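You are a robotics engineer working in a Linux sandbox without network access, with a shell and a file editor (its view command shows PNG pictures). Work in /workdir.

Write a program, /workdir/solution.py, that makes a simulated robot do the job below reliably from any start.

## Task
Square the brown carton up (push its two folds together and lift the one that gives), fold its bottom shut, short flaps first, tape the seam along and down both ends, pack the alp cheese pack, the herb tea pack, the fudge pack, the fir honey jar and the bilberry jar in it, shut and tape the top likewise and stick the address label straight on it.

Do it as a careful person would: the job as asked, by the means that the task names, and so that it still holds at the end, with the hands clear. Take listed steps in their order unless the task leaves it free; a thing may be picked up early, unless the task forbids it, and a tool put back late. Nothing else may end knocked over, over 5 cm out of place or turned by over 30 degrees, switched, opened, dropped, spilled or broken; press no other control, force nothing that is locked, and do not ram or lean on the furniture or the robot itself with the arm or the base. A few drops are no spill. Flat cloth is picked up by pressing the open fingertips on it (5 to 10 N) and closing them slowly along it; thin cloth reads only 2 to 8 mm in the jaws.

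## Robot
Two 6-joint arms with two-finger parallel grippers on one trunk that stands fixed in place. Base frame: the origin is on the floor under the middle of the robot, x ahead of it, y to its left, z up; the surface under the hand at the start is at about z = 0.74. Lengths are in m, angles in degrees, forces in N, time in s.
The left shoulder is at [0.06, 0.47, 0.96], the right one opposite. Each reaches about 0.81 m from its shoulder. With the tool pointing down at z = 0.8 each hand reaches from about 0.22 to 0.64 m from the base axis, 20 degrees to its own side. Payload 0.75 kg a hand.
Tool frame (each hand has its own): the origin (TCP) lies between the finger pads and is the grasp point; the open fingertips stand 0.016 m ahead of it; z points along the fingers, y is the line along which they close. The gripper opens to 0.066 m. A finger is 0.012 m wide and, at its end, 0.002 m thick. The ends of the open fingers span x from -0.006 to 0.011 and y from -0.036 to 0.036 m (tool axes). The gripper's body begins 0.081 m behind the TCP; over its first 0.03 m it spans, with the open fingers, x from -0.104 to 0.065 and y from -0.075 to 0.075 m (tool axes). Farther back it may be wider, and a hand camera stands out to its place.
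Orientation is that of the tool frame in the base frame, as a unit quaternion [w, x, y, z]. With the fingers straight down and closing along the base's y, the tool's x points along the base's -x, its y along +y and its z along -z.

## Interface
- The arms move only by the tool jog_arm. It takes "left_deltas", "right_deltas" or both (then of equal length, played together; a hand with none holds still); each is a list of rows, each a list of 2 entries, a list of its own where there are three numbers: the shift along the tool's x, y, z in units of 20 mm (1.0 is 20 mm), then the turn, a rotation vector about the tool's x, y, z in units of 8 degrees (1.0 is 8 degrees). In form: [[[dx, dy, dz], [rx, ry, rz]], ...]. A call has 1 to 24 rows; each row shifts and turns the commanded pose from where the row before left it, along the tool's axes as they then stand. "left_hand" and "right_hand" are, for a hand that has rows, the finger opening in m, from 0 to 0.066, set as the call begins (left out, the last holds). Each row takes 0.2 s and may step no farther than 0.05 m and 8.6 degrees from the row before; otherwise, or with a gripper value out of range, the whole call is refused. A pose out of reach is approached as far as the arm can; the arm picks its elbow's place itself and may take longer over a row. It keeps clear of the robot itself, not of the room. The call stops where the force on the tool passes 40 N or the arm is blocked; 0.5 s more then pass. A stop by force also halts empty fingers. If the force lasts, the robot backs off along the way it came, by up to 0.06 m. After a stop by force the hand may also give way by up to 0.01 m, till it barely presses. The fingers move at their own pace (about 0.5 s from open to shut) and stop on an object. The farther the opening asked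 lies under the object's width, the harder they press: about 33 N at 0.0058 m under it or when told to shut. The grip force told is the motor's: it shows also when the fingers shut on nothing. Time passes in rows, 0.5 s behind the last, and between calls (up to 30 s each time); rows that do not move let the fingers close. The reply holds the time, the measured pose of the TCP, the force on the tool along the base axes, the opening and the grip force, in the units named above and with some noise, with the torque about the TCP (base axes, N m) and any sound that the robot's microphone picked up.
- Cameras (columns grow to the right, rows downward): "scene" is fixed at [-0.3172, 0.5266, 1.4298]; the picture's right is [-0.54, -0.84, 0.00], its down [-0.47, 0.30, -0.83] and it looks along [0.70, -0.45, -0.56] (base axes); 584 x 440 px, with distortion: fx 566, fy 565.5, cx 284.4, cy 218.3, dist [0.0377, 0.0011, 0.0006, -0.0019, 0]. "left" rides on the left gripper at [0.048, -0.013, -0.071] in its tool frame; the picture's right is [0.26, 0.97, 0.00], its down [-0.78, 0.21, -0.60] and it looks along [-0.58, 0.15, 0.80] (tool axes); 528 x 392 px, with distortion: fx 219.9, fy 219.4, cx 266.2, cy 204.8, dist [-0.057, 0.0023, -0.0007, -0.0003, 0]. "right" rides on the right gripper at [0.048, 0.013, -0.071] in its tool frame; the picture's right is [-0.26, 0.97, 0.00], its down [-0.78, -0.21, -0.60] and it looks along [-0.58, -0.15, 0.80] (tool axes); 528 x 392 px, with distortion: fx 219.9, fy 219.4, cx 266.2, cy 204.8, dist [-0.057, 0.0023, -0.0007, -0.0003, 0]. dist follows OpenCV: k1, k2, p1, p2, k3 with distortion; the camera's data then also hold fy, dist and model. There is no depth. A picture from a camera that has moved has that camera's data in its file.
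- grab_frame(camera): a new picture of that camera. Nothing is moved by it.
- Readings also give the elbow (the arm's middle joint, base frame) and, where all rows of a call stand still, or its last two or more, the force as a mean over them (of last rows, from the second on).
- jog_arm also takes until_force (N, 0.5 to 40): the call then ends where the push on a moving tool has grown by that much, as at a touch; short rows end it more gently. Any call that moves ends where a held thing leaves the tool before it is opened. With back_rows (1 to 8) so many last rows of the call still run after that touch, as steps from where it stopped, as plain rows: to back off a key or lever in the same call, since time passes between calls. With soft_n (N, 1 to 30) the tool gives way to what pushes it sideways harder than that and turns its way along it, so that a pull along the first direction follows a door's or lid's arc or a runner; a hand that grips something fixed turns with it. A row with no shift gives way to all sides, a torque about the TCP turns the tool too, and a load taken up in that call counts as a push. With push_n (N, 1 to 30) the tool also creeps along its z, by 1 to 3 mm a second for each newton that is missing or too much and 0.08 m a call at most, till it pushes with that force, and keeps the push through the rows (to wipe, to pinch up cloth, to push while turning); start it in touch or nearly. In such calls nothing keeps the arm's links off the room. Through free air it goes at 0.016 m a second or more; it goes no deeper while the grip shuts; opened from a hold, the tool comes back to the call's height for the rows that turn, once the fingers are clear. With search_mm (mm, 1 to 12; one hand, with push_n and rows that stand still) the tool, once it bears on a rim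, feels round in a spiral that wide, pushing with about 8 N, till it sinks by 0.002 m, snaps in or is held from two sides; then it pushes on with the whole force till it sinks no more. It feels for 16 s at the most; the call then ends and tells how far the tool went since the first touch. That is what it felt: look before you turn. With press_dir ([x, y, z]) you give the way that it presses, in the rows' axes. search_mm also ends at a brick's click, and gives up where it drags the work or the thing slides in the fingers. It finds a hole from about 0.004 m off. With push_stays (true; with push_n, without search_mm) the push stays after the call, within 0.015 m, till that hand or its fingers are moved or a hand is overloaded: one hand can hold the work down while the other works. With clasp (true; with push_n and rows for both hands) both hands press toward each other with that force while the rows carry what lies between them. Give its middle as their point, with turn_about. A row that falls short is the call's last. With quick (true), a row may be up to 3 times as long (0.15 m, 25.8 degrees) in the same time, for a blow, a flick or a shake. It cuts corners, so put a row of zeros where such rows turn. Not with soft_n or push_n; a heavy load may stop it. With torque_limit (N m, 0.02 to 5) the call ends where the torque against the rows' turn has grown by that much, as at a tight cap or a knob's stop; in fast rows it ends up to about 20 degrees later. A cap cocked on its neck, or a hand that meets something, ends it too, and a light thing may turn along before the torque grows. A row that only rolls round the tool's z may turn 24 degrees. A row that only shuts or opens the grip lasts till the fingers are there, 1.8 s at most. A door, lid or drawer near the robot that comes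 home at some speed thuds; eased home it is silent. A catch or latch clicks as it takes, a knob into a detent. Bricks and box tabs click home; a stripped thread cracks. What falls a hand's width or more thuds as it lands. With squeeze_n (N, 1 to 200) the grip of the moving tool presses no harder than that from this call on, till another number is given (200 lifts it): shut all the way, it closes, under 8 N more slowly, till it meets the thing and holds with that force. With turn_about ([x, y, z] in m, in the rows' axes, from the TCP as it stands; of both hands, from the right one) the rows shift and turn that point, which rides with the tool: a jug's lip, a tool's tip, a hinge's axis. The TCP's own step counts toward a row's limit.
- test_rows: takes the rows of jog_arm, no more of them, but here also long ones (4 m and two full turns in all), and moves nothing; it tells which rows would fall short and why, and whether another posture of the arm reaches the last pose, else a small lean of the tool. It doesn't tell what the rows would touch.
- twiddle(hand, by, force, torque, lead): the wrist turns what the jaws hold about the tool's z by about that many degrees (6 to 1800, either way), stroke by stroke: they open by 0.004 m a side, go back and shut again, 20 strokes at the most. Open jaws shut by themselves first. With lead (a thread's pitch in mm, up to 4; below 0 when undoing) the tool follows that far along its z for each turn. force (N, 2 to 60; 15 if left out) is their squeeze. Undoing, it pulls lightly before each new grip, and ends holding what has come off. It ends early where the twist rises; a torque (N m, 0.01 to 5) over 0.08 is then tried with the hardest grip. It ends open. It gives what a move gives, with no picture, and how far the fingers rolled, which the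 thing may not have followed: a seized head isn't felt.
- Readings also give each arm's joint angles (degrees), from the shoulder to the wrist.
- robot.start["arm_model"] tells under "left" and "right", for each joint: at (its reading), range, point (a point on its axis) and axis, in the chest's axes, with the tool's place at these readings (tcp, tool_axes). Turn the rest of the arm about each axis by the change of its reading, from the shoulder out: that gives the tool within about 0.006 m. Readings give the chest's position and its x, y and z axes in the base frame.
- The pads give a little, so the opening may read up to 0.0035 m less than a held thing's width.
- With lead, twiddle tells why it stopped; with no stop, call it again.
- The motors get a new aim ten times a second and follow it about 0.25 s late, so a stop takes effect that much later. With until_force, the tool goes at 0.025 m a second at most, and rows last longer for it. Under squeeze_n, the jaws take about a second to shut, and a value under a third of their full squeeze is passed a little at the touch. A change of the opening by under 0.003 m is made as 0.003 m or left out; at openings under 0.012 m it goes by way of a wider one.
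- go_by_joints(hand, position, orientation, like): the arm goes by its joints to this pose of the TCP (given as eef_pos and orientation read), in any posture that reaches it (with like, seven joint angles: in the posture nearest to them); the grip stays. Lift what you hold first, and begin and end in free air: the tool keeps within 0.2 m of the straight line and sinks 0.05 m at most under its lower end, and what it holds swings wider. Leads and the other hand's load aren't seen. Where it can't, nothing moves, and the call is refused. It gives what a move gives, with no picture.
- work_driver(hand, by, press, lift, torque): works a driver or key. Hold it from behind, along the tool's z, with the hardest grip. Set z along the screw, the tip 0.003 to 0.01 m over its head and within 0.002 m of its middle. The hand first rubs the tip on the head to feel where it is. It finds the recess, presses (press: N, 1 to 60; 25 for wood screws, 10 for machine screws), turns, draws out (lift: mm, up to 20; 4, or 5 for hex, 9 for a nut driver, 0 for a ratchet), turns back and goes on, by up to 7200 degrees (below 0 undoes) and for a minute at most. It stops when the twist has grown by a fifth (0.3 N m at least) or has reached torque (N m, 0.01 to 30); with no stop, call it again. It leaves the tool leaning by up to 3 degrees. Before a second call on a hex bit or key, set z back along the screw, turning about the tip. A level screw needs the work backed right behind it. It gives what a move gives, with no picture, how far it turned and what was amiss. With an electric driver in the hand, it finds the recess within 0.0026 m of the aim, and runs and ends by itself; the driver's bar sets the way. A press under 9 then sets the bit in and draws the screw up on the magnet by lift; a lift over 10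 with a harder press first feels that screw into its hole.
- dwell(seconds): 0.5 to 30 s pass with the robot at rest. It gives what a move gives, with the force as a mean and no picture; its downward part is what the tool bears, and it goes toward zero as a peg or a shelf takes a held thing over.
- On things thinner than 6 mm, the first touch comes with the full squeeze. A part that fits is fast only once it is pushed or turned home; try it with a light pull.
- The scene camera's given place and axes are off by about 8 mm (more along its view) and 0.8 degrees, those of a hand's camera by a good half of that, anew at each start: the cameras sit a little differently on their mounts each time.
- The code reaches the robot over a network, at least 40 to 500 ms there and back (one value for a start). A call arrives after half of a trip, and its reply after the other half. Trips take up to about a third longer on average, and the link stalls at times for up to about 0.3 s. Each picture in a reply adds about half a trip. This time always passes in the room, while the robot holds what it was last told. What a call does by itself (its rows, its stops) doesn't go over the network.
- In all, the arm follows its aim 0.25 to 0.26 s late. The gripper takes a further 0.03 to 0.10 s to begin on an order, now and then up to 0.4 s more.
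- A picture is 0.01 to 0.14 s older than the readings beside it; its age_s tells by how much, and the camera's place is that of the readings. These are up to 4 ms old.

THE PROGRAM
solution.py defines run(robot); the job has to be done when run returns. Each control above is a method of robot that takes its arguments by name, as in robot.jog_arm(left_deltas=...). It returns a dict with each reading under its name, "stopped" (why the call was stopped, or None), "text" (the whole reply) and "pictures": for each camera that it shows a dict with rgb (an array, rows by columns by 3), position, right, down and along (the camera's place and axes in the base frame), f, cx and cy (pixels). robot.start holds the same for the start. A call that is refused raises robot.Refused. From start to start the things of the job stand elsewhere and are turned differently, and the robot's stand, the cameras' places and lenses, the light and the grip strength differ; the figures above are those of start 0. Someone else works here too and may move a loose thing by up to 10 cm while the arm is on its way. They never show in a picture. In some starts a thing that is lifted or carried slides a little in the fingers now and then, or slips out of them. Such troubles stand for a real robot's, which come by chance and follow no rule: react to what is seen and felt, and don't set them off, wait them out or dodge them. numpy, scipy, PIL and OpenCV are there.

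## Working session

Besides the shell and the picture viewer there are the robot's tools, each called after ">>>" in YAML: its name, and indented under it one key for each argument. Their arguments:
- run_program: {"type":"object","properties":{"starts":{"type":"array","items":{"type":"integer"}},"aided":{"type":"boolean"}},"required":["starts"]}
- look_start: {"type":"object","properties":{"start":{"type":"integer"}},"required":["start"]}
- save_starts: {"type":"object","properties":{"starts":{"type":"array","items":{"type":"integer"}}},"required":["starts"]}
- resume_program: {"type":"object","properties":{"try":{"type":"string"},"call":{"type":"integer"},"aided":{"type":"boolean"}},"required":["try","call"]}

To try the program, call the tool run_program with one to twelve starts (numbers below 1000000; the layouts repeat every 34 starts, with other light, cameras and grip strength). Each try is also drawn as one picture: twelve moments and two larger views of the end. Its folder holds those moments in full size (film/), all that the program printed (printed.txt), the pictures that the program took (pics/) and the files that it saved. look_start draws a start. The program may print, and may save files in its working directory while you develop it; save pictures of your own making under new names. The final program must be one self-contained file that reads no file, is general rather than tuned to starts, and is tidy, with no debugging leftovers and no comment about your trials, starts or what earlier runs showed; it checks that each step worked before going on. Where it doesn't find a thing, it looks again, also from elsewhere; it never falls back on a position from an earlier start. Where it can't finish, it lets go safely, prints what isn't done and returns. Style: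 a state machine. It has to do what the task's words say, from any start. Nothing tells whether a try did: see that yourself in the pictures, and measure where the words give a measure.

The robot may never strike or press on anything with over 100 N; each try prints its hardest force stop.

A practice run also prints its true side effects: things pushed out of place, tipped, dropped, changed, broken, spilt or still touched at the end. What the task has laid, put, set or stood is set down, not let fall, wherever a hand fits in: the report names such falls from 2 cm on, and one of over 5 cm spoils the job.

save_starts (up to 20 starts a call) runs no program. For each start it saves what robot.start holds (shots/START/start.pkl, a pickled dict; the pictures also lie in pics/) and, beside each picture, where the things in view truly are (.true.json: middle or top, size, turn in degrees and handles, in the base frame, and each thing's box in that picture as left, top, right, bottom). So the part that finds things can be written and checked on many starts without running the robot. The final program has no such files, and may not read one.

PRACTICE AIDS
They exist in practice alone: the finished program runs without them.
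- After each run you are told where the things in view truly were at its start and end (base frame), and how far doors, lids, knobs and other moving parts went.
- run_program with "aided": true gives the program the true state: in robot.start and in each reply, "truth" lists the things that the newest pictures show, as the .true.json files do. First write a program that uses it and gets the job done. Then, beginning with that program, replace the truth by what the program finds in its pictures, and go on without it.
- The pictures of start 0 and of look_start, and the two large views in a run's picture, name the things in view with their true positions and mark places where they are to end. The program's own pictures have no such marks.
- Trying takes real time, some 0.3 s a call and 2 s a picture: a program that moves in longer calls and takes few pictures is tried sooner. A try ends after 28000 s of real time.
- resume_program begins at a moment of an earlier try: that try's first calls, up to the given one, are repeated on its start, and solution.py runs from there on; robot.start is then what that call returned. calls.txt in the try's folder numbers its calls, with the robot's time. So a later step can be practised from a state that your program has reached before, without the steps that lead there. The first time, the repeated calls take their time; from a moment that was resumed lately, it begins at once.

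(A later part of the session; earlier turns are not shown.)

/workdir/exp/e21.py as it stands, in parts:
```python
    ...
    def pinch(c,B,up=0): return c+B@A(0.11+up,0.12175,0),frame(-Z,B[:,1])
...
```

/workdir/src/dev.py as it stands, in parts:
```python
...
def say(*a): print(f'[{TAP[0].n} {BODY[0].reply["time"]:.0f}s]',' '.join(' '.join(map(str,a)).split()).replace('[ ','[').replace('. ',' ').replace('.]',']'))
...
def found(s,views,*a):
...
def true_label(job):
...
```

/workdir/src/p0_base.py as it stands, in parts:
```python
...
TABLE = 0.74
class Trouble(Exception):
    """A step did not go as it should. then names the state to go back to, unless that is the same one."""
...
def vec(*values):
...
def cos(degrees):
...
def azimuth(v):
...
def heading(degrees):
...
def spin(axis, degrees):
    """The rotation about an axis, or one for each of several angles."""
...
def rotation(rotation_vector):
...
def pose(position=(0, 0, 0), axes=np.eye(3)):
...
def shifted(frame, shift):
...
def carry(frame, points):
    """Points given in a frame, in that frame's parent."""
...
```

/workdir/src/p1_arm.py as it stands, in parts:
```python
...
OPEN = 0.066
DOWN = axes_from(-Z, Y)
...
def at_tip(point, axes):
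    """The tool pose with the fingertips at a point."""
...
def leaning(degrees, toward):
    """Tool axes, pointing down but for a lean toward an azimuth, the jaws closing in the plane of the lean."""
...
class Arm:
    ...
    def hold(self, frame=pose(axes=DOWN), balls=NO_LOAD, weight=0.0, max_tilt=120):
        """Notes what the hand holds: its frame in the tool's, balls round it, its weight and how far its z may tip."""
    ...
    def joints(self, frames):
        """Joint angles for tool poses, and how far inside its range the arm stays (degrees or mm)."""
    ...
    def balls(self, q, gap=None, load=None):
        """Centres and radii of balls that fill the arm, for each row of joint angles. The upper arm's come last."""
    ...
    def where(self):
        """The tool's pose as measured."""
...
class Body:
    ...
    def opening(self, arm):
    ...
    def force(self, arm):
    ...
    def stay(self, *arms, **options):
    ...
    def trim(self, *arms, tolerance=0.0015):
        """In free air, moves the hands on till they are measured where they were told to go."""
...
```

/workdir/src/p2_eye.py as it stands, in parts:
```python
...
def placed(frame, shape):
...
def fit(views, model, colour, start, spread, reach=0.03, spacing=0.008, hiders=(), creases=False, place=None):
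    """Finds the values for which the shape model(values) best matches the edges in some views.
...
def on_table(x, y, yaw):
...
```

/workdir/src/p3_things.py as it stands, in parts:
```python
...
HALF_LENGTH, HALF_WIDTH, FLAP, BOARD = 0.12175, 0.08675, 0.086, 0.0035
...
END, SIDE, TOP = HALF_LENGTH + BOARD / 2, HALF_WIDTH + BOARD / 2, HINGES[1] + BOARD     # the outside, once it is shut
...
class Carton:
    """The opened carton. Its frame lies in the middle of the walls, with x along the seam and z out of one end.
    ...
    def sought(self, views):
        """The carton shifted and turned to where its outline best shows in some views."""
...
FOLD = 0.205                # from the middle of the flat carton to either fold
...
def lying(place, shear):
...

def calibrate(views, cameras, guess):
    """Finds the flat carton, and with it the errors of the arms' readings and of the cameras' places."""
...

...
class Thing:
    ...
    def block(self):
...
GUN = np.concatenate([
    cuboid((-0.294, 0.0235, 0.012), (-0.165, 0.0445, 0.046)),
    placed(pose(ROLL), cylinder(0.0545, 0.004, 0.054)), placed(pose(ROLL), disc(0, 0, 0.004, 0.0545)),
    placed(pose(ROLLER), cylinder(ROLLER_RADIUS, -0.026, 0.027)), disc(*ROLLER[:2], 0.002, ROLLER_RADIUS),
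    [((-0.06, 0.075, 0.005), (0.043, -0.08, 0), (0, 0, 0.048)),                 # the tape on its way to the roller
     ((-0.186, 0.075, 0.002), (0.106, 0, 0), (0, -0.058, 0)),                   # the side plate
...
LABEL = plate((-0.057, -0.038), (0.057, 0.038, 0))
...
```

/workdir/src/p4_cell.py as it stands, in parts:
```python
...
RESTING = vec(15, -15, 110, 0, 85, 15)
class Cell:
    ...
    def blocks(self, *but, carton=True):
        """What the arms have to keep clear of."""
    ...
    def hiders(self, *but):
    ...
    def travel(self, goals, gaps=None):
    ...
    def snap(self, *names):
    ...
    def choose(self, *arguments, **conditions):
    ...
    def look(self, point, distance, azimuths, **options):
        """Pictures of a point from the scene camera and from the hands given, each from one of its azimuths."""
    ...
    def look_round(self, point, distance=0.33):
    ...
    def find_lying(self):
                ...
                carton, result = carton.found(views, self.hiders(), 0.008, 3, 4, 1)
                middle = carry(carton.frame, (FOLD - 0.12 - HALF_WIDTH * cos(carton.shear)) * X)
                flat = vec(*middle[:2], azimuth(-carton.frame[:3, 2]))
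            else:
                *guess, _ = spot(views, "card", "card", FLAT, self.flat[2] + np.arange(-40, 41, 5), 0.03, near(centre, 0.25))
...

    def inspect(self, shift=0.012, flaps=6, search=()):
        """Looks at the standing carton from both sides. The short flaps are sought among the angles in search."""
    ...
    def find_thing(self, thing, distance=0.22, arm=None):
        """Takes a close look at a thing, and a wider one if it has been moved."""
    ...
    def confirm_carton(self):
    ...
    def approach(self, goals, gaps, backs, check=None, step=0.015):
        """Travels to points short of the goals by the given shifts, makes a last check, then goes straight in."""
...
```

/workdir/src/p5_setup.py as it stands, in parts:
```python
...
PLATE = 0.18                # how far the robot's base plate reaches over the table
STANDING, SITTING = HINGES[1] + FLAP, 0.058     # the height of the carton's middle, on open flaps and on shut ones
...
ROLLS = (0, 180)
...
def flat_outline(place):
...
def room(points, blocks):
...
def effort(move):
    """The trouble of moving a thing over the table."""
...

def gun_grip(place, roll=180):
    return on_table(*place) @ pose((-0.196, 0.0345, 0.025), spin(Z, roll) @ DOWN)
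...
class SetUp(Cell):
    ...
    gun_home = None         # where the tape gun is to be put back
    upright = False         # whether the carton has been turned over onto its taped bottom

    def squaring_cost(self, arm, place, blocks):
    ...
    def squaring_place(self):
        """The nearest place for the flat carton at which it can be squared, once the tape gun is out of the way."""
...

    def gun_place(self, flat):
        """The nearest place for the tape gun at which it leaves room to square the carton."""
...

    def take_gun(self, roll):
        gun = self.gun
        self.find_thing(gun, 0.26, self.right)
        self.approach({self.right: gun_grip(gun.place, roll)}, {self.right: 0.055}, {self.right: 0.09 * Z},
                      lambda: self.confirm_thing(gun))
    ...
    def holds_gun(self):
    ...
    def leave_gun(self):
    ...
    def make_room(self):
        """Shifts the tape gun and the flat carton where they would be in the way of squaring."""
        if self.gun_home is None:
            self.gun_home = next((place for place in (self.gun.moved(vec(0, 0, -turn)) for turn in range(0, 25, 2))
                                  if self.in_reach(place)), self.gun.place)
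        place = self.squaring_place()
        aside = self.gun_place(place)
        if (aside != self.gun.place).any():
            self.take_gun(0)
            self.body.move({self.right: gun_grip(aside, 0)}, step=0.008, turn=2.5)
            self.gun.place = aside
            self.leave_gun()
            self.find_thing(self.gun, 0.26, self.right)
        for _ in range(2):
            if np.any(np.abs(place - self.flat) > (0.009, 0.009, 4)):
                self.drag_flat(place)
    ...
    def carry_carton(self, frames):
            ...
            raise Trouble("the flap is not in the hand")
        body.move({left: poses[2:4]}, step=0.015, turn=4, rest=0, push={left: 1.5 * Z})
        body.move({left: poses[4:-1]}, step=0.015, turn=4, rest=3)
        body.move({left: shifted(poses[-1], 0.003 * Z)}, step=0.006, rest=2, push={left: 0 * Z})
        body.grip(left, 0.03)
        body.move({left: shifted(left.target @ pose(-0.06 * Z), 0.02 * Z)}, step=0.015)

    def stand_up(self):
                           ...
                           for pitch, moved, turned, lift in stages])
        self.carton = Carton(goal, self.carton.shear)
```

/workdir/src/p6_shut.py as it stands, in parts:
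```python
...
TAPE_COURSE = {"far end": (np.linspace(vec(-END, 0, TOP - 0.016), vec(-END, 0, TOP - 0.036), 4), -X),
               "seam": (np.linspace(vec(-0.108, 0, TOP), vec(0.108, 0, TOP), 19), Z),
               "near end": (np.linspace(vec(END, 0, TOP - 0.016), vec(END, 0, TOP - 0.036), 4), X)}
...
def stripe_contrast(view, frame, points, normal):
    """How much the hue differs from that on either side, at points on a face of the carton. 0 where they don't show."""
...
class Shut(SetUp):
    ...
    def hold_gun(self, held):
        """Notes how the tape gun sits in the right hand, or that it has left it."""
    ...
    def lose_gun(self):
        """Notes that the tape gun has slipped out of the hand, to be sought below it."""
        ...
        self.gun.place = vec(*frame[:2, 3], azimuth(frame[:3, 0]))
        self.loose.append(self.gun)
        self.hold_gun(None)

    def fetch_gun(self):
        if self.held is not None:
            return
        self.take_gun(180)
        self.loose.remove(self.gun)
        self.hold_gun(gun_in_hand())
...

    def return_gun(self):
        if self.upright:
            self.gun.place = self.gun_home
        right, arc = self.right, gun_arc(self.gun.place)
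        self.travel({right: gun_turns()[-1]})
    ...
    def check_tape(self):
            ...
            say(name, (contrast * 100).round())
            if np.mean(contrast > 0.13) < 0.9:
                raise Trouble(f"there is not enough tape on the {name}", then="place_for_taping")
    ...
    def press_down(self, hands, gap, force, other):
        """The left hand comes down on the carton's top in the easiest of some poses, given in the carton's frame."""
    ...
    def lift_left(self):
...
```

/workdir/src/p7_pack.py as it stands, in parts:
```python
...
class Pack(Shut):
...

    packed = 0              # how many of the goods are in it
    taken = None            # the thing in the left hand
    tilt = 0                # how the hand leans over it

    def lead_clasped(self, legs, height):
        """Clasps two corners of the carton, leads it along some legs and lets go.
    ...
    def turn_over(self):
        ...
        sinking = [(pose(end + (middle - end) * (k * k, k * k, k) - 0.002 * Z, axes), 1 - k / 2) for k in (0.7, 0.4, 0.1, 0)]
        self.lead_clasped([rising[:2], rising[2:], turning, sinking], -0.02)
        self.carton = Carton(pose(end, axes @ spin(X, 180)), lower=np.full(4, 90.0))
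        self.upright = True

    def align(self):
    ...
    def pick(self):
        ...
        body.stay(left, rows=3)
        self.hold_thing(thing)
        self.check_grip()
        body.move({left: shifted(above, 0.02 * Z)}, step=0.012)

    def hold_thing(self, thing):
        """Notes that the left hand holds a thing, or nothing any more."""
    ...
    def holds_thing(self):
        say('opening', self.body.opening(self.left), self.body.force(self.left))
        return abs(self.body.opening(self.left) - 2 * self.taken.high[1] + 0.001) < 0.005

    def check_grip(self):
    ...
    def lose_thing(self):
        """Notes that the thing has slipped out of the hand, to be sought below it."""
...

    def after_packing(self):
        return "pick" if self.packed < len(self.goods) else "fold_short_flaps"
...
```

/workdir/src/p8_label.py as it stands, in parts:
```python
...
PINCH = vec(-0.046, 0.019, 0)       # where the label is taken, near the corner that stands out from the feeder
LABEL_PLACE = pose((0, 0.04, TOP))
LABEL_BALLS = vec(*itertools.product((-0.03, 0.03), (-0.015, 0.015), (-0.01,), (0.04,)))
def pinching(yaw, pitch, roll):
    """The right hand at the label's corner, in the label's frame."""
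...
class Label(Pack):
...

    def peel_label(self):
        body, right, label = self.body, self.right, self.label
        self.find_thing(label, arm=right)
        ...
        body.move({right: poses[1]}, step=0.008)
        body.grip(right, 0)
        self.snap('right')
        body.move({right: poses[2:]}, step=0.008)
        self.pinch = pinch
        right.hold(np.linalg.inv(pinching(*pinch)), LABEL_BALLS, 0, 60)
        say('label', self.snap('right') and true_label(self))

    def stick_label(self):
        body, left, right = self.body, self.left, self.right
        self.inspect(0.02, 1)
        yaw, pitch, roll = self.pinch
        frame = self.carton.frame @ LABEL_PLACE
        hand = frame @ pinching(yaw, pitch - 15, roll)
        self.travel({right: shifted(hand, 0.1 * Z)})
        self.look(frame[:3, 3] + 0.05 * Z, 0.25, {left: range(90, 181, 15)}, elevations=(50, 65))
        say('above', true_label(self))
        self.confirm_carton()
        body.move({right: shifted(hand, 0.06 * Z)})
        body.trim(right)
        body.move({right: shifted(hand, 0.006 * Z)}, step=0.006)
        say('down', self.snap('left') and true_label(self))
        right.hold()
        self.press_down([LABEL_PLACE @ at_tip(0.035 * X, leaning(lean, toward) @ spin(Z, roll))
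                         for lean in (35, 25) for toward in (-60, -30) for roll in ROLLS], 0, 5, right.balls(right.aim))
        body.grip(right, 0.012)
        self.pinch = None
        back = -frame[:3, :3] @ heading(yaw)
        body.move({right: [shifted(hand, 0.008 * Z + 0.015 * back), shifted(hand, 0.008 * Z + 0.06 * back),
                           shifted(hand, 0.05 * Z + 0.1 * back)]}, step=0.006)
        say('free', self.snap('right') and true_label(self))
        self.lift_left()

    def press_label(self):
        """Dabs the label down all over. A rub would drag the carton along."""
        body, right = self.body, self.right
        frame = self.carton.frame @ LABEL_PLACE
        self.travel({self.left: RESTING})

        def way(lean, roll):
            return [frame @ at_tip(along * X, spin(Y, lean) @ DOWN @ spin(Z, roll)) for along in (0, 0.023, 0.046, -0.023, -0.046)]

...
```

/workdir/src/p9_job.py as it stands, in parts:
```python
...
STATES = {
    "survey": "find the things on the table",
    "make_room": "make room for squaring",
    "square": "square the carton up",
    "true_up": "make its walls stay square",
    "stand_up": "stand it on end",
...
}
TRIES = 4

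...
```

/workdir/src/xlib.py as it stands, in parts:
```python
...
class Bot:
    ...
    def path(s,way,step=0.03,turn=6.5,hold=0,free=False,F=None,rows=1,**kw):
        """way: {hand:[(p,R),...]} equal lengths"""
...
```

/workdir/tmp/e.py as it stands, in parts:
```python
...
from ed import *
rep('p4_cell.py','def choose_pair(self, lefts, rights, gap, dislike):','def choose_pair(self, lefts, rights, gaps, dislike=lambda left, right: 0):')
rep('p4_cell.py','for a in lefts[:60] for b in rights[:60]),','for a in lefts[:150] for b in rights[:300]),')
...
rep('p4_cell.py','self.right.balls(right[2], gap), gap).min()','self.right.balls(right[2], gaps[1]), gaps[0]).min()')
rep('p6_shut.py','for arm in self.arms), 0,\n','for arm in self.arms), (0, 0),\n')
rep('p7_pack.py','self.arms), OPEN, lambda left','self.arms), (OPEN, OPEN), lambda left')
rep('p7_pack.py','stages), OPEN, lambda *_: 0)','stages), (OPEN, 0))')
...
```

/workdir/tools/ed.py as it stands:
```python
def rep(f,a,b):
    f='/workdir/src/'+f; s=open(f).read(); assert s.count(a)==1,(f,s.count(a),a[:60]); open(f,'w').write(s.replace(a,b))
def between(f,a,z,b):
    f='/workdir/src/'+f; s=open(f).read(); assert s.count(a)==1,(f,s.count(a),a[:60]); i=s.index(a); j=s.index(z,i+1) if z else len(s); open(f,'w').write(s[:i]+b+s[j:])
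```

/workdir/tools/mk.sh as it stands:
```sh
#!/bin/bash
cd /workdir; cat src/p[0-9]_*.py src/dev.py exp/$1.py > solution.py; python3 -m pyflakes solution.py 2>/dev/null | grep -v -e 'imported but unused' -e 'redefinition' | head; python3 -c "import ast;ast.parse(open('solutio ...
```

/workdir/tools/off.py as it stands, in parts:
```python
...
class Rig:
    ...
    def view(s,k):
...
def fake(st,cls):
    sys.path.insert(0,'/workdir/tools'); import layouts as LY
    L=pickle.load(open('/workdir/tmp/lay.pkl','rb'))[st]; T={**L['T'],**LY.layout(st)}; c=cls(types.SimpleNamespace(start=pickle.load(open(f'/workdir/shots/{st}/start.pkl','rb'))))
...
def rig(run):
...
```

View /workdir/tmp/m.png

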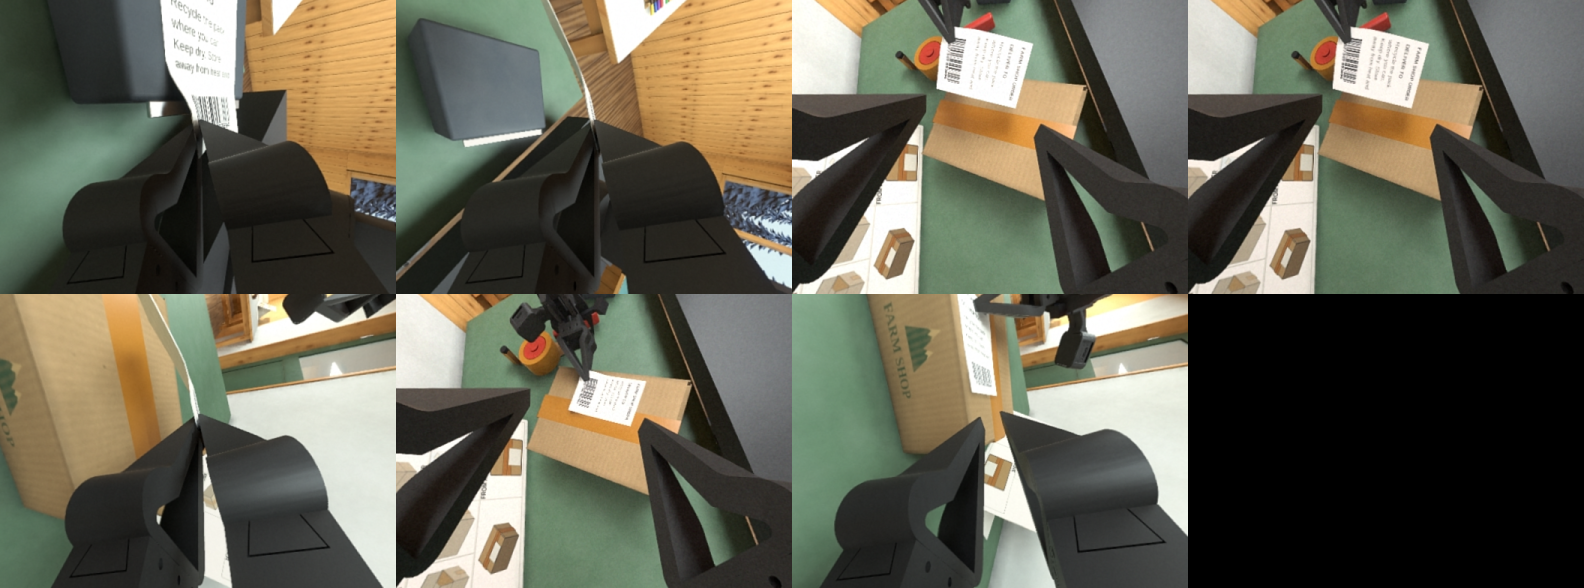

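```bash
cd /workdir; cat > tmp/e1.py <<'EOF'
import sys; sys.path.insert(0,'/workdir/tools')
from ed import *
between('p8_label.py','''        body.grip(right, 0)
''',None,'''        body.grip(right, 0)
        body.move({right: poses[2:]}, step=0.008)
        self.pinch = pinch
        right.hold(np.linalg.inv(pinching(*pinch)), LABEL_BALLS, 0, 60)

    def release_label(self):
        self.pinch = None
        self.right.hold()

    def sight_label(self, grip):
        """Sees the label hang from the right hand over the carton. Tells how it has slid in the fingers."""
        frame = self.right.where @ np.linalg.inv(grip)
        views = self.look(frame[:3, 3] - 0.05 * Z, 0.25, {self.left: range(90, 181, 15)}, elevations=(50, 65))

        def slid(x, y, twist, *droop):
            return pose(PINCH + (x, y, 0), rotation(droop) @ spin(Z, twist)) @ pose(-PINCH)

        sag = 35 * heading(self.pinch[0] + 90)
        result = max((fit(views, lambda values: placed(frame @ slid(*values), LABEL), "white", np.r_[0, 0, twist, sag],
                          (0.005, 0.005, 8, 10, 10, 1e-3), 0.02, 0.005) for twist in (0, -18, 18)),
                     key=lambda result: result.support)
        say('hanging', result.values, round(result.support, 2), true_label(self))
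        if result.support < 0.25:
            self.release_label()
            raise Trouble("the label is not in the hand", then="peel_label")
        return slid(*result.values[:3], 0, 0, 0)

    def stick_label(self):
        """Lays the label on, and holds it down with the left hand while the right one draws out from under it."""
        body, right = self.body, self.right
        if self.pinch is None:
            return
        self.inspect(0.02, 1)
        yaw, pitch, roll = self.pinch
        frame, grip = self.carton.frame @ LABEL_PLACE, pinching(yaw, pitch - 15, roll)
        self.travel({right: shifted(frame @ grip, 0.1 * Z)})
        hand = frame @ np.linalg.inv(self.sight_label(grip)) @ grip
        self.confirm_carton()
        body.move({right: shifted(hand, 0.06 * Z)})
        body.trim(right)
        body.move({right: shifted(hand, 0.006 * Z)}, step=0.006)
        self.release_label()
        self.press_down([LABEL_PLACE @ at_tip(0.035 * X, leaning(lean, toward) @ spin(Z, roll))
                         for lean in (35, 25) for toward in (-60, -30) for roll in ROLLS], 0, 5, right.balls(right.aim))
        body.grip(right, 0.012)
        back = -heading(azimuth(hand[:3, 2]))
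        body.move({right: [shifted(hand, 0.008 * Z + 0.015 * back), shifted(hand, 0.008 * Z + 0.06 * back),
                           shifted(hand, 0.05 * Z + 0.1 * back)]}, step=0.006)
        self.lift_left()

    def find_label(self):
        """Where the label lies on the carton: how far along and across the seam, and its turn."""
        views = self.inspect(0.02, 1)

        def lying_on_top(values):
            return placed(self.carton.frame @ pose((*values[:2], TOP), spin(Z, values[2])), LABEL)

        result = fit(views, lying_on_top, "white", (*LABEL_PLACE[:2, 3], 0), (0.02, 0.02, 12), 0.03, 0.005)
        say('label', result.values, round(result.support, 2), true_label(self))
        if result.support < 0.25:
            raise Trouble("the label does not show on the carton", then="peel_label")
        return result.values

    def press_label(self):
        """Dabs the label down all over, since a rub would drag the carton along, and checks how it lies."""
        body, right = self.body, self.right
        along, across, turn = self.find_label()
        frame = self.carton.frame @ pose((along, across, TOP), spin(Z, turn))
        self.travel({self.left: RESTING})

        def way(lean, roll):
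            return [frame @ at_tip(x * X, spin(Y, lean) @ DOWN @ spin(Z, roll)) for x in (0, 0.023, 0.046, -0.023, -0.046)]

        dabs = way(*self.choose(right, way, itertools.product((0, 15, 30), ROLLS), self.blocks(carton=False), gap=0.05))
        self.approach({right: shifted(dabs[0], 0.012 * Z)}, {right: 0.015}, {right: 0.05 * Z}, self.confirm_carton)
        for gap in 0.015, 0.052:
            body.grip(right, gap)
            for dab in dabs:
                body.move({right: [shifted(dab, 0.012 * Z), shifted(dab, 0.002 * Z)]}, step=0.012, rest=0)
                body.stay(right, rows=2, rest=2, push={right: -4 * Z})
                body.move({right: shifted(dab, 0.012 * Z)}, rows=2, rest=0, push={right: 0 * Z})
        body.move({right: shifted(right.target, 0.06 * Z)})
        turn = self.find_label()[2]
        if abs(turn) > 8:
            print(f"Not done: the label is on, but askew by {abs(turn):.0f} degrees.")
''')
between('p5_setup.py','    def gun_place(self, flat):','    def take_gun','''    def gun_place(self, hindrance=lambda gun: 0):
        """The nearest place for the tape gun at which it can be taken for taping and is not much in the way."""
        others = self.blocks(self.gun)
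        moves = vec(*itertools.product(np.arange(-8, 9, 2) / 100, np.arange(-8, 9) / 100, range(-40, 41, 8)))
        best, least = self.gun.place, np.inf
        for move in sorted(moves, key=effort):
            if effort(move) > least:
                break
            gun = replace(self.gun, place=self.gun.moved(move))
            foot = placed(gun.frame, GUN)[:, 0] * (1, 1, 0) + (TABLE + 0.005) * Z
            if not self.in_reach(gun.place) or move.any() and (
                    room(np.vstack([foot, carry(gun.frame, [0.015 * X])]), others) < 0.012
                    or foot[:, 0].min() < max(PLATE + 0.01, self.edge - 0.03)):
                continue
            cost = effort(move) + 25 * intrusion(gun) + hindrance(gun)
            if cost < least:
                best, least = gun.place, cost
        return best

    def in_reach(self, gun_place):
        """Whether the wrist turns far enough to take the tape gun there as it is held for taping."""
        q, margin = self.right.joints(gun_grip(gun_place))
        return margin > 3 and q[5] < 0

    def home_near(self, place):
        """Where to put the tape gun back: as near to a place as the wrist and the carton allow."""
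        gun = replace(self.gun, place=place)
        aside = min(intrusion(gun), 0.022)
        homes = [gun.moved(vec(0, -aside, turn)) for turn in sorted(range(-24, 25, 2), key=abs)]
        return next(filter(self.in_reach, homes), place)

    def find_gun(self):
        """Looks at the tape gun. Where somebody else has moved it, its home moves along."""
        last = self.gun.block.frame[:2, 3]
        self.find_thing(self.gun, 0.26, self.right)
        moved = self.gun.block.frame[:2, 3] - last
        if np.linalg.norm(moved) > 0.035 and not self.gun_slipped:
            self.gun_home = self.home_near(self.gun_home + (*moved, 0))
        self.gun_slipped = False

    def shift_gun(self, place):
        if (place != self.gun.place).any():
            self.take_gun(0)
            self.body.move({self.right: gun_grip(place, 0)}, step=0.008, turn=2.5)
            self.gun.place = place
            self.leave_gun()
            self.find_gun()

''')
rep('p5_setup.py','''        gun = self.gun
        self.find_thing(gun, 0.26, self.right)
''','''        gun = self.gun
''')
between('p5_setup.py','''        if self.gun_home is None:''','''        for _ in range(2):
            if np.any''','''        if self.gun_home is None:
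            self.gun_home = self.home_near(self.gun.place)
        self.find_gun()
        place, others = self.squaring_place(), self.blocks(self.gun, carton=False)

        def hindrance(gun):
            if room(flat_outline(place), gun.blocks) < 0.01 and (gun.place != self.gun.place).any():
                return np.inf
            return self.squaring_cost(self.right, place, gun.blocks + others) - free

        free = self.squaring_cost(self.right, place, others)
        self.shift_gun(self.gun_place(hindrance))
''')
rep('p5_setup.py','''    upright = False  ''','''    gun_slipped = False     # whether it has fallen from the hand since it was last seen
    upright = False  ''')
rep('p5_setup.py','''def gun_grip(place''','''def intrusion(gun):
    """How far the tape gun reaches into the room in which the carton is worked on and turned."""
    return max(0.16 - room(vec((0.37, -0.01, TABLE + 0.005)), gun.blocks), 0)


def gun_grip(place''')
rep('p6_shut.py','''        self.take_gun(180)
''','''        self.find_gun()
        if not self.in_reach(self.gun.place):
            self.shift_gun(self.gun_place())
        self.take_gun(180)
''')
rep('p6_shut.py','''        self.loose.append(self.gun)
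        self.hold_gun(None)

    def fetch''','''        self.gun_slipped = True
        self.loose.append(self.gun)
        self.hold_gun(None)

    def fetch''')
rep('p6_shut.py','''    def return_gun(self):
''','''    def return_gun(self):
        if self.held is None:
            return
''')
rep('p5_setup.py','''        self.carton = Carton(goal, self.carton.shear)
''','''        self.carton = Carton(goal, self.carton.shear)
        self.inspect(0.025)

    def find_fallen(self):
        """After a mishap, finds out how the carton has come to rest, and names the state to go on with."""
        centre, seam = self.carton.frame[:2, 3], azimuth(self.carton.frame[:3, 0])
        guesses = [("true_up", Carton(lying((*centre, self.flat[2] + turn), 90))) for turn in (0, 60)]
        guesses += [("fold_short_flaps", Carton(on_table(*centre, yaw) @ pose(STANDING * Z))) for yaw in (seam, 140)]
        state, self.carton = self.likeliest(guesses)
        if state == "true_up":
            self.flat = flat_of(self.carton)
        return state
''')
rep('p4_cell.py','''                middle = carry(carton.frame, (FOLD - 0.12 - HALF_WIDTH * cos(carton.shear)) * X)
                flat = vec(*middle[:2], azimuth(-carton.frame[:3, 2]))
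''','''                flat = flat_of(carton)
''')
rep('p3_things.py','''def calibrate(''','''def flat_of(carton):
    """Where the lying carton would be if it were folded flat."""
    middle = carry(carton.frame, (FOLD - 0.12 - HALF_WIDTH * cos(carton.shear)) * X)
    return vec(*middle[:2], azimuth(-carton.frame[:3, 2]))


def calibrate(''')
rep('p4_cell.py','''    def inspect(self''','''    def likeliest(self, guesses):
        """Of some named guesses at how the carton stands, the one that a fresh look bears out best."""
        views = self.look_round(vec(*self.carton.frame[:2, 3], TABLE + 0.1), 0.4)
        fits = [(name, *guess.sought(views).found(views, self.hiders(), 0.015, 6, 8, 5)) for name, guess in guesses]
        name, carton, result = max(fits, key=lambda entry: entry[2].support)
        if result.support < 0.45:
            raise Trouble("the carton does not stand or lie in a way that can be worked with")
        return name, carton

    def inspect(self''')
rep('p5_setup.py','''        body.move({left: poses[2:4]}, step=0.015, turn=4, rest=0, push={left: 1.5 * Z})
        body.move({left: poses[4:-1]}, step=0.015, turn=4, rest=3)
''','''        try:
            body.move({left: poses[2:4]}, step=0.015, turn=4, rest=0, push={left: 1.5 * Z})
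            body.move({left: poses[4:-1]}, step=0.015, turn=4, rest=3)
        finally:
            self.carton.frame = frames[np.argmin(np.linalg.norm(np.array(poses[1:])[:, :3, 3] - left.where[:3, 3], axis=1))]
''')
rep('p7_pack.py','''        self.lead_clasped([rising[:2], rising[2:], turning, sinking], -0.02)
        self.carton = Carton(pose(end, axes @ spin(X, 180)), lower=np.full(4, 90.0))
        self.upright = True
''','''        self.turned = Carton(pose(end, axes @ spin(X, 180)), lower=np.full(4, 90.0))
        self.lead_clasped([rising[:2], rising[2:], turning, sinking], -0.02)
        self.carton = self.turned
        self.inspect(0.02)
        self.upright, self.turned = True, None

    def find_turned(self):
        """After a mishap, finds out which way up the carton stands, and names the state to go on with."""
        centre = self.carton.frame[:2, 3]
        guesses = [("turn_over", Carton(on_table(*centre, yaw) @ pose(STANDING * Z), upper=np.full(4, 90.0))) for yaw in (90, 150)]
        guesses += [("align", self.turned)] if self.turned else []
        state, self.carton = self.likeliest(guesses)
        self.upright = state == "align"
        return state
''')
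rep('p7_pack.py','''    packed = 0  ''','''    turned = None           # the carton as it is to stand once it is turned over
    packed = 0  ''')
rep('p7_pack.py','''    def after_packing(self):''','''    def put_back(self):
        """Sets the thing in the left hand down where it was taken from."""
        self.approach({self.left: shifted(self.taken_at, 0.003 * Z)}, {}, {self.left: 0.06 * Z}, step=0.008)
        self.body.grip(self.left, OPEN)
        self.loose.append(self.taken)
        self.hold_thing(None)
        self.body.move({self.left: shifted(self.taken_at, 0.08 * Z)})

    def after_packing(self):''')
rep('p7_pack.py','''    tilt = 0  ''','''    taken_at = None         # the hand's pose as it took that
    tilt = 0  ''')
rep('p7_pack.py','''        self.hold_thing(thing)
        self.check_grip()
''','''        self.taken_at = goal
        self.hold_thing(thing)
        self.check_grip()
''')
rep('p8_label.py','''        self.pinch = pinch
''','''        self.pinch, self.pinched_at = pinch, poses[1]
''')
rep('p8_label.py','''
    def peel_label''','''    pinched_at = None       # the hand's pose as it took it

    def peel_label''')
rep('p8_label.py','''    def sight_label(''','''    def return_label(self):
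        """Lays the label back on its feeder."""
        self.approach({self.right: shifted(self.pinched_at, 0.005 * Z)}, {}, {self.right: 0.1 * Z}, step=0.008)
        self.body.grip(self.right, 0.012)
        self.release_label()
        self.body.move({self.right: self.right.target @ pose(-0.08 * Z)}, step=0.008)

    def sight_label(''')
between('p9_job.py','TRIES = 4',None,'''# After trouble a state is tried again, but after these the carton has to be sought first.
RECOVERIES = {"stand_up": "find_fallen", "turn_over": "find_turned"}
TRIES = 4


class Job(Label):
    def __init__(self, robot):
        super().__init__(robot)
        self.state = self.task = "survey"
        self.failures = Counter()

    def step(self):
        """Runs one state. After trouble the hands withdraw, and the robot looks afresh and tries again."""
        order = [*STATES, "done"]
        if self.state in STATES:
            self.task = self.state
        try:
            self.state = getattr(self, self.state)() or order[order.index(self.state) + 1]
        except (Trouble, self.robot.Refused) as trouble:
            print(f"While trying to {STATES[self.task]}: {trouble}.")
            say('TROUBLE', [(f.name, f.lineno) for f in traceback.extract_tb(trouble.__traceback__)][1:4])
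            stage = self.state, self.upright, self.packed
            self.failures[stage] += 1
            self.withdraw()
            if self.failures[stage] >= TRIES:
                self.state = "give_up"
            else:
                self.state = getattr(trouble, "then", None) or RECOVERIES.get(self.state, self.state)

    def withdraw(self):
        """Notes what has left the hands, lets go of all that they aren't meant to hold, and backs them off."""
        body = self.body
        if self.taken and not self.holds_thing():
            self.lose_thing()
        if self.held is not None and not self.holds_gun():
            self.lose_gun()
        for arm in self.arms:
            gaps = {} if len(arm.load) or arm.gap > 0.02 else {arm: min(body.opening(arm) + 0.015, OPEN)}
            for back, up in (0.04, 0.04), (0, 0.05), (0.04, 0), (0, 0):
                goal = shifted(arm.where, up * Z) @ pose(-back * Z)
                with suppress(Trouble, self.robot.Refused):
                    body.move({arm: arm.where}, rows=2, rest=2, push={arm: 0 * Z}, gaps=gaps)
                    body.move({arm: goal}, step=0.012)
                    break

    def rest(self):
        self.travel({arm: RESTING for arm in self.arms}, {arm: OPEN for arm in self.arms if not len(arm.load)})

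    def give_up(self):
        """Puts down what the hands hold, takes them clear and tells what is left."""
        for needed, action in ((self.taken, self.put_back), (self.held is not None, self.return_gun),
                               (self.pinch, self.return_label), (True, self.rest)):
            if needed:
                with suppress(Trouble, self.robot.Refused):
                    action()
        end = "top" if self.upright else "bottom"
        print(f"Giving up at the carton's {end}, with {self.packed} of {len(self.goods)} goods packed. "
              f"Not done: {STATES[self.task]}, and all that follows it.")
        return "done"
''')
rep('p7_pack.py','''        say('opening', self.body.opening(self.left), self.body.force(self.left))
''','')
s=open('/workdir/src/dev.py').read()
s=s.replace(""" {job.body.sounds[-3:]}\"""",'"').replace("""{ {k:v for k,v in t[0].items() if k not in ('name','box','centre','yaw','n')} }""","""tilt {t[0].get('tilt')} {t[0].get('foot_top_z')}""")
open('/workdir/src/dev.py','w').write(s)
EOF
python3 tmp/e1.py; cat > tmp/t13.py <<'EOF'
import sys; sys.path.insert(0,'tools')
from off import *
r=rig('069_start4'); j=snap('069_start4',696)
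for run,ns in (('069_start4',(654,657)),('067_start4',(639,642))):
    r=rig(run); j=snap(run,658 if run[2]=='9' else 660)
    V=[r.view(k) for k,e in enumerate(r.shots) if e['n'] in ns]
    c,res=j.carton.found(V,(),0.02,6,1,1); print(res.support)
    for name,(p,n) in TAPE_COURSE.items(): print(name,(np.array([stripe_contrast(v,c.frame,p,n) for v in V])*100).round())
r=rig('069_start4'); j=snap('069_start4',674)
V=[r.view(k) for k,e in enumerate(r.shots) if e['n'] in (681,682)]
grip=pinching(-65,20,0); frame=r.arms[1].where@np.linalg.inv(grip)
def slid(x,y,twist,*droop): return pose(PINCH+(x,y,0),rotation(droop)@spin(Z,twist))@pose(-PINCH)
ims=[]
for tw in 0,-18,18:
    res=fit(V,lambda values:placed(frame@slid(*values),LABEL),'white',np.r_[0,0,tw,35*heading(25)],(0.005,0.005,8,10,10,1e-3),0.02,0.005); print(res)
    ims+=[crop(V[0],[placed(frame@slid(*res.values),LABEL)],frame[:3,3]-.03*Z,0.1,350,'white')]
ims+=[crop(V[0],[placed(frame@slid(0,0,0,*35*heading(25)),LABEL)],frame[:3,3]-.03*Z,0.1,350)]
tiles(ims,4)
EOF
python3 tmp/t13.py
```

```text
0.7368421052631579
far end [[ 0.  0.  0.  0.]
 [39. 36. 40. 38.]]
seam [[19. 40. 43. 47. 47. 49. 51. 53. 55. 60. 62. 61. 64. 64. 68. 66. 67. 65. 65.]
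 [ 7.  7.  7.  8.  7.  7. 11. 15. 18. 22. 23. 28. 30. 29. 29. 28. 26. 24. 24.]]
near end [[76. 72.  2.  2.]
 [ 0.  0.  0.  0.]]
0.7641509433962265
far end [[ 0.  0.  0.  0.]
 [44. 44. 42. 43.]]
seam [[ 0.  0.  0.  0.  0.  0.  0.  0.  0.  0.  0.  0.  1.  2.  1.  1.  1.  1.  1.]
 [15.  0.  0.  0.  1.  1.  0.  1.  1.  1.  0.  1.  0.  0.  1.  1.  1.  1.  2.]]
near end [[1. 1. 1. 1.]
 [0. 0. 0. 0.]]
Fit(values=array([-0.001, -0.002,  0.096, 26.243, 17.865,  0.   ]), spread=array([0.002, 0.002, 0.762, 1.128, 1.357, 0.001]), support=np.float64(0.7964601769911505), marks=np.int64(103))
Fit(values=array([-0.   , -0.001, -3.872, 27.665, 17.46 ,  0.   ]), spread=array([0.002, 0.002, 2.976, 1.738, 2.983, 0.001]), support=np.float64(0.42342342342342343), marks=np.int64(101))
Fit(values=array([ 0.   , -0.004, 15.87 , 26.005, 18.682, -0.   ]), spread=array([0.002, 0.003, 1.487, 0.788, 1.306, 0.001]), support=np.float64(0.3925925925925926), marks=np.int64(125))
```

View /workdir/tmp/m.png

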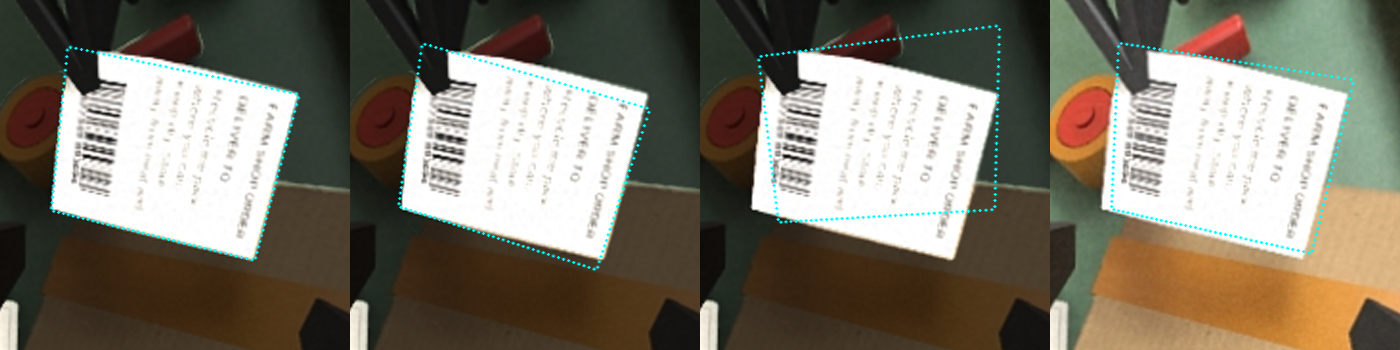

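```bash
cd /workdir; python3 - <<'EOF'
import sys; sys.path.insert(0,'/workdir/tools')
from ed import *
rep('p6_shut.py','contrast > 0.13','contrast > 0.06')
rep('p8_label.py','sag = 35 * heading(self.pinch[0] + 90)','sag = 32 * heading(self.pinch[0] + 98)')
EOF
cat > tools/sum.sh <<'EOF'
#!/bin/bash
# one short account for each start of a run
cd /workdir; n=${1:--}; [ "$n" = "-" ] && n=$(ls runs | tail -1 | cut -c1-3)
for d in runs/${n}_*; do echo "## $d: $(grep -E '^\[[0-9]+ [0-9]+s\] [a-z_]+$' $d/printed.txt | tail -2 | tr '\n' ' ')"; grep -E '^While|TROUBLE|^EXC|^Giving|^Not done' $d/printed.txt | sed -E "s/While trying to //; s/[()',]//g" | awk '/TROUBLE/{print p " " $0; p=""; next} /^EXC|^Giv|^Not/{print; next} {p=$0}' | cut -c1-${3:-200} | head -${2:-8}; done
EOF
chmod +x tools/sum.sh; bash tools/mk.sh j
```

```text
(no output)
```

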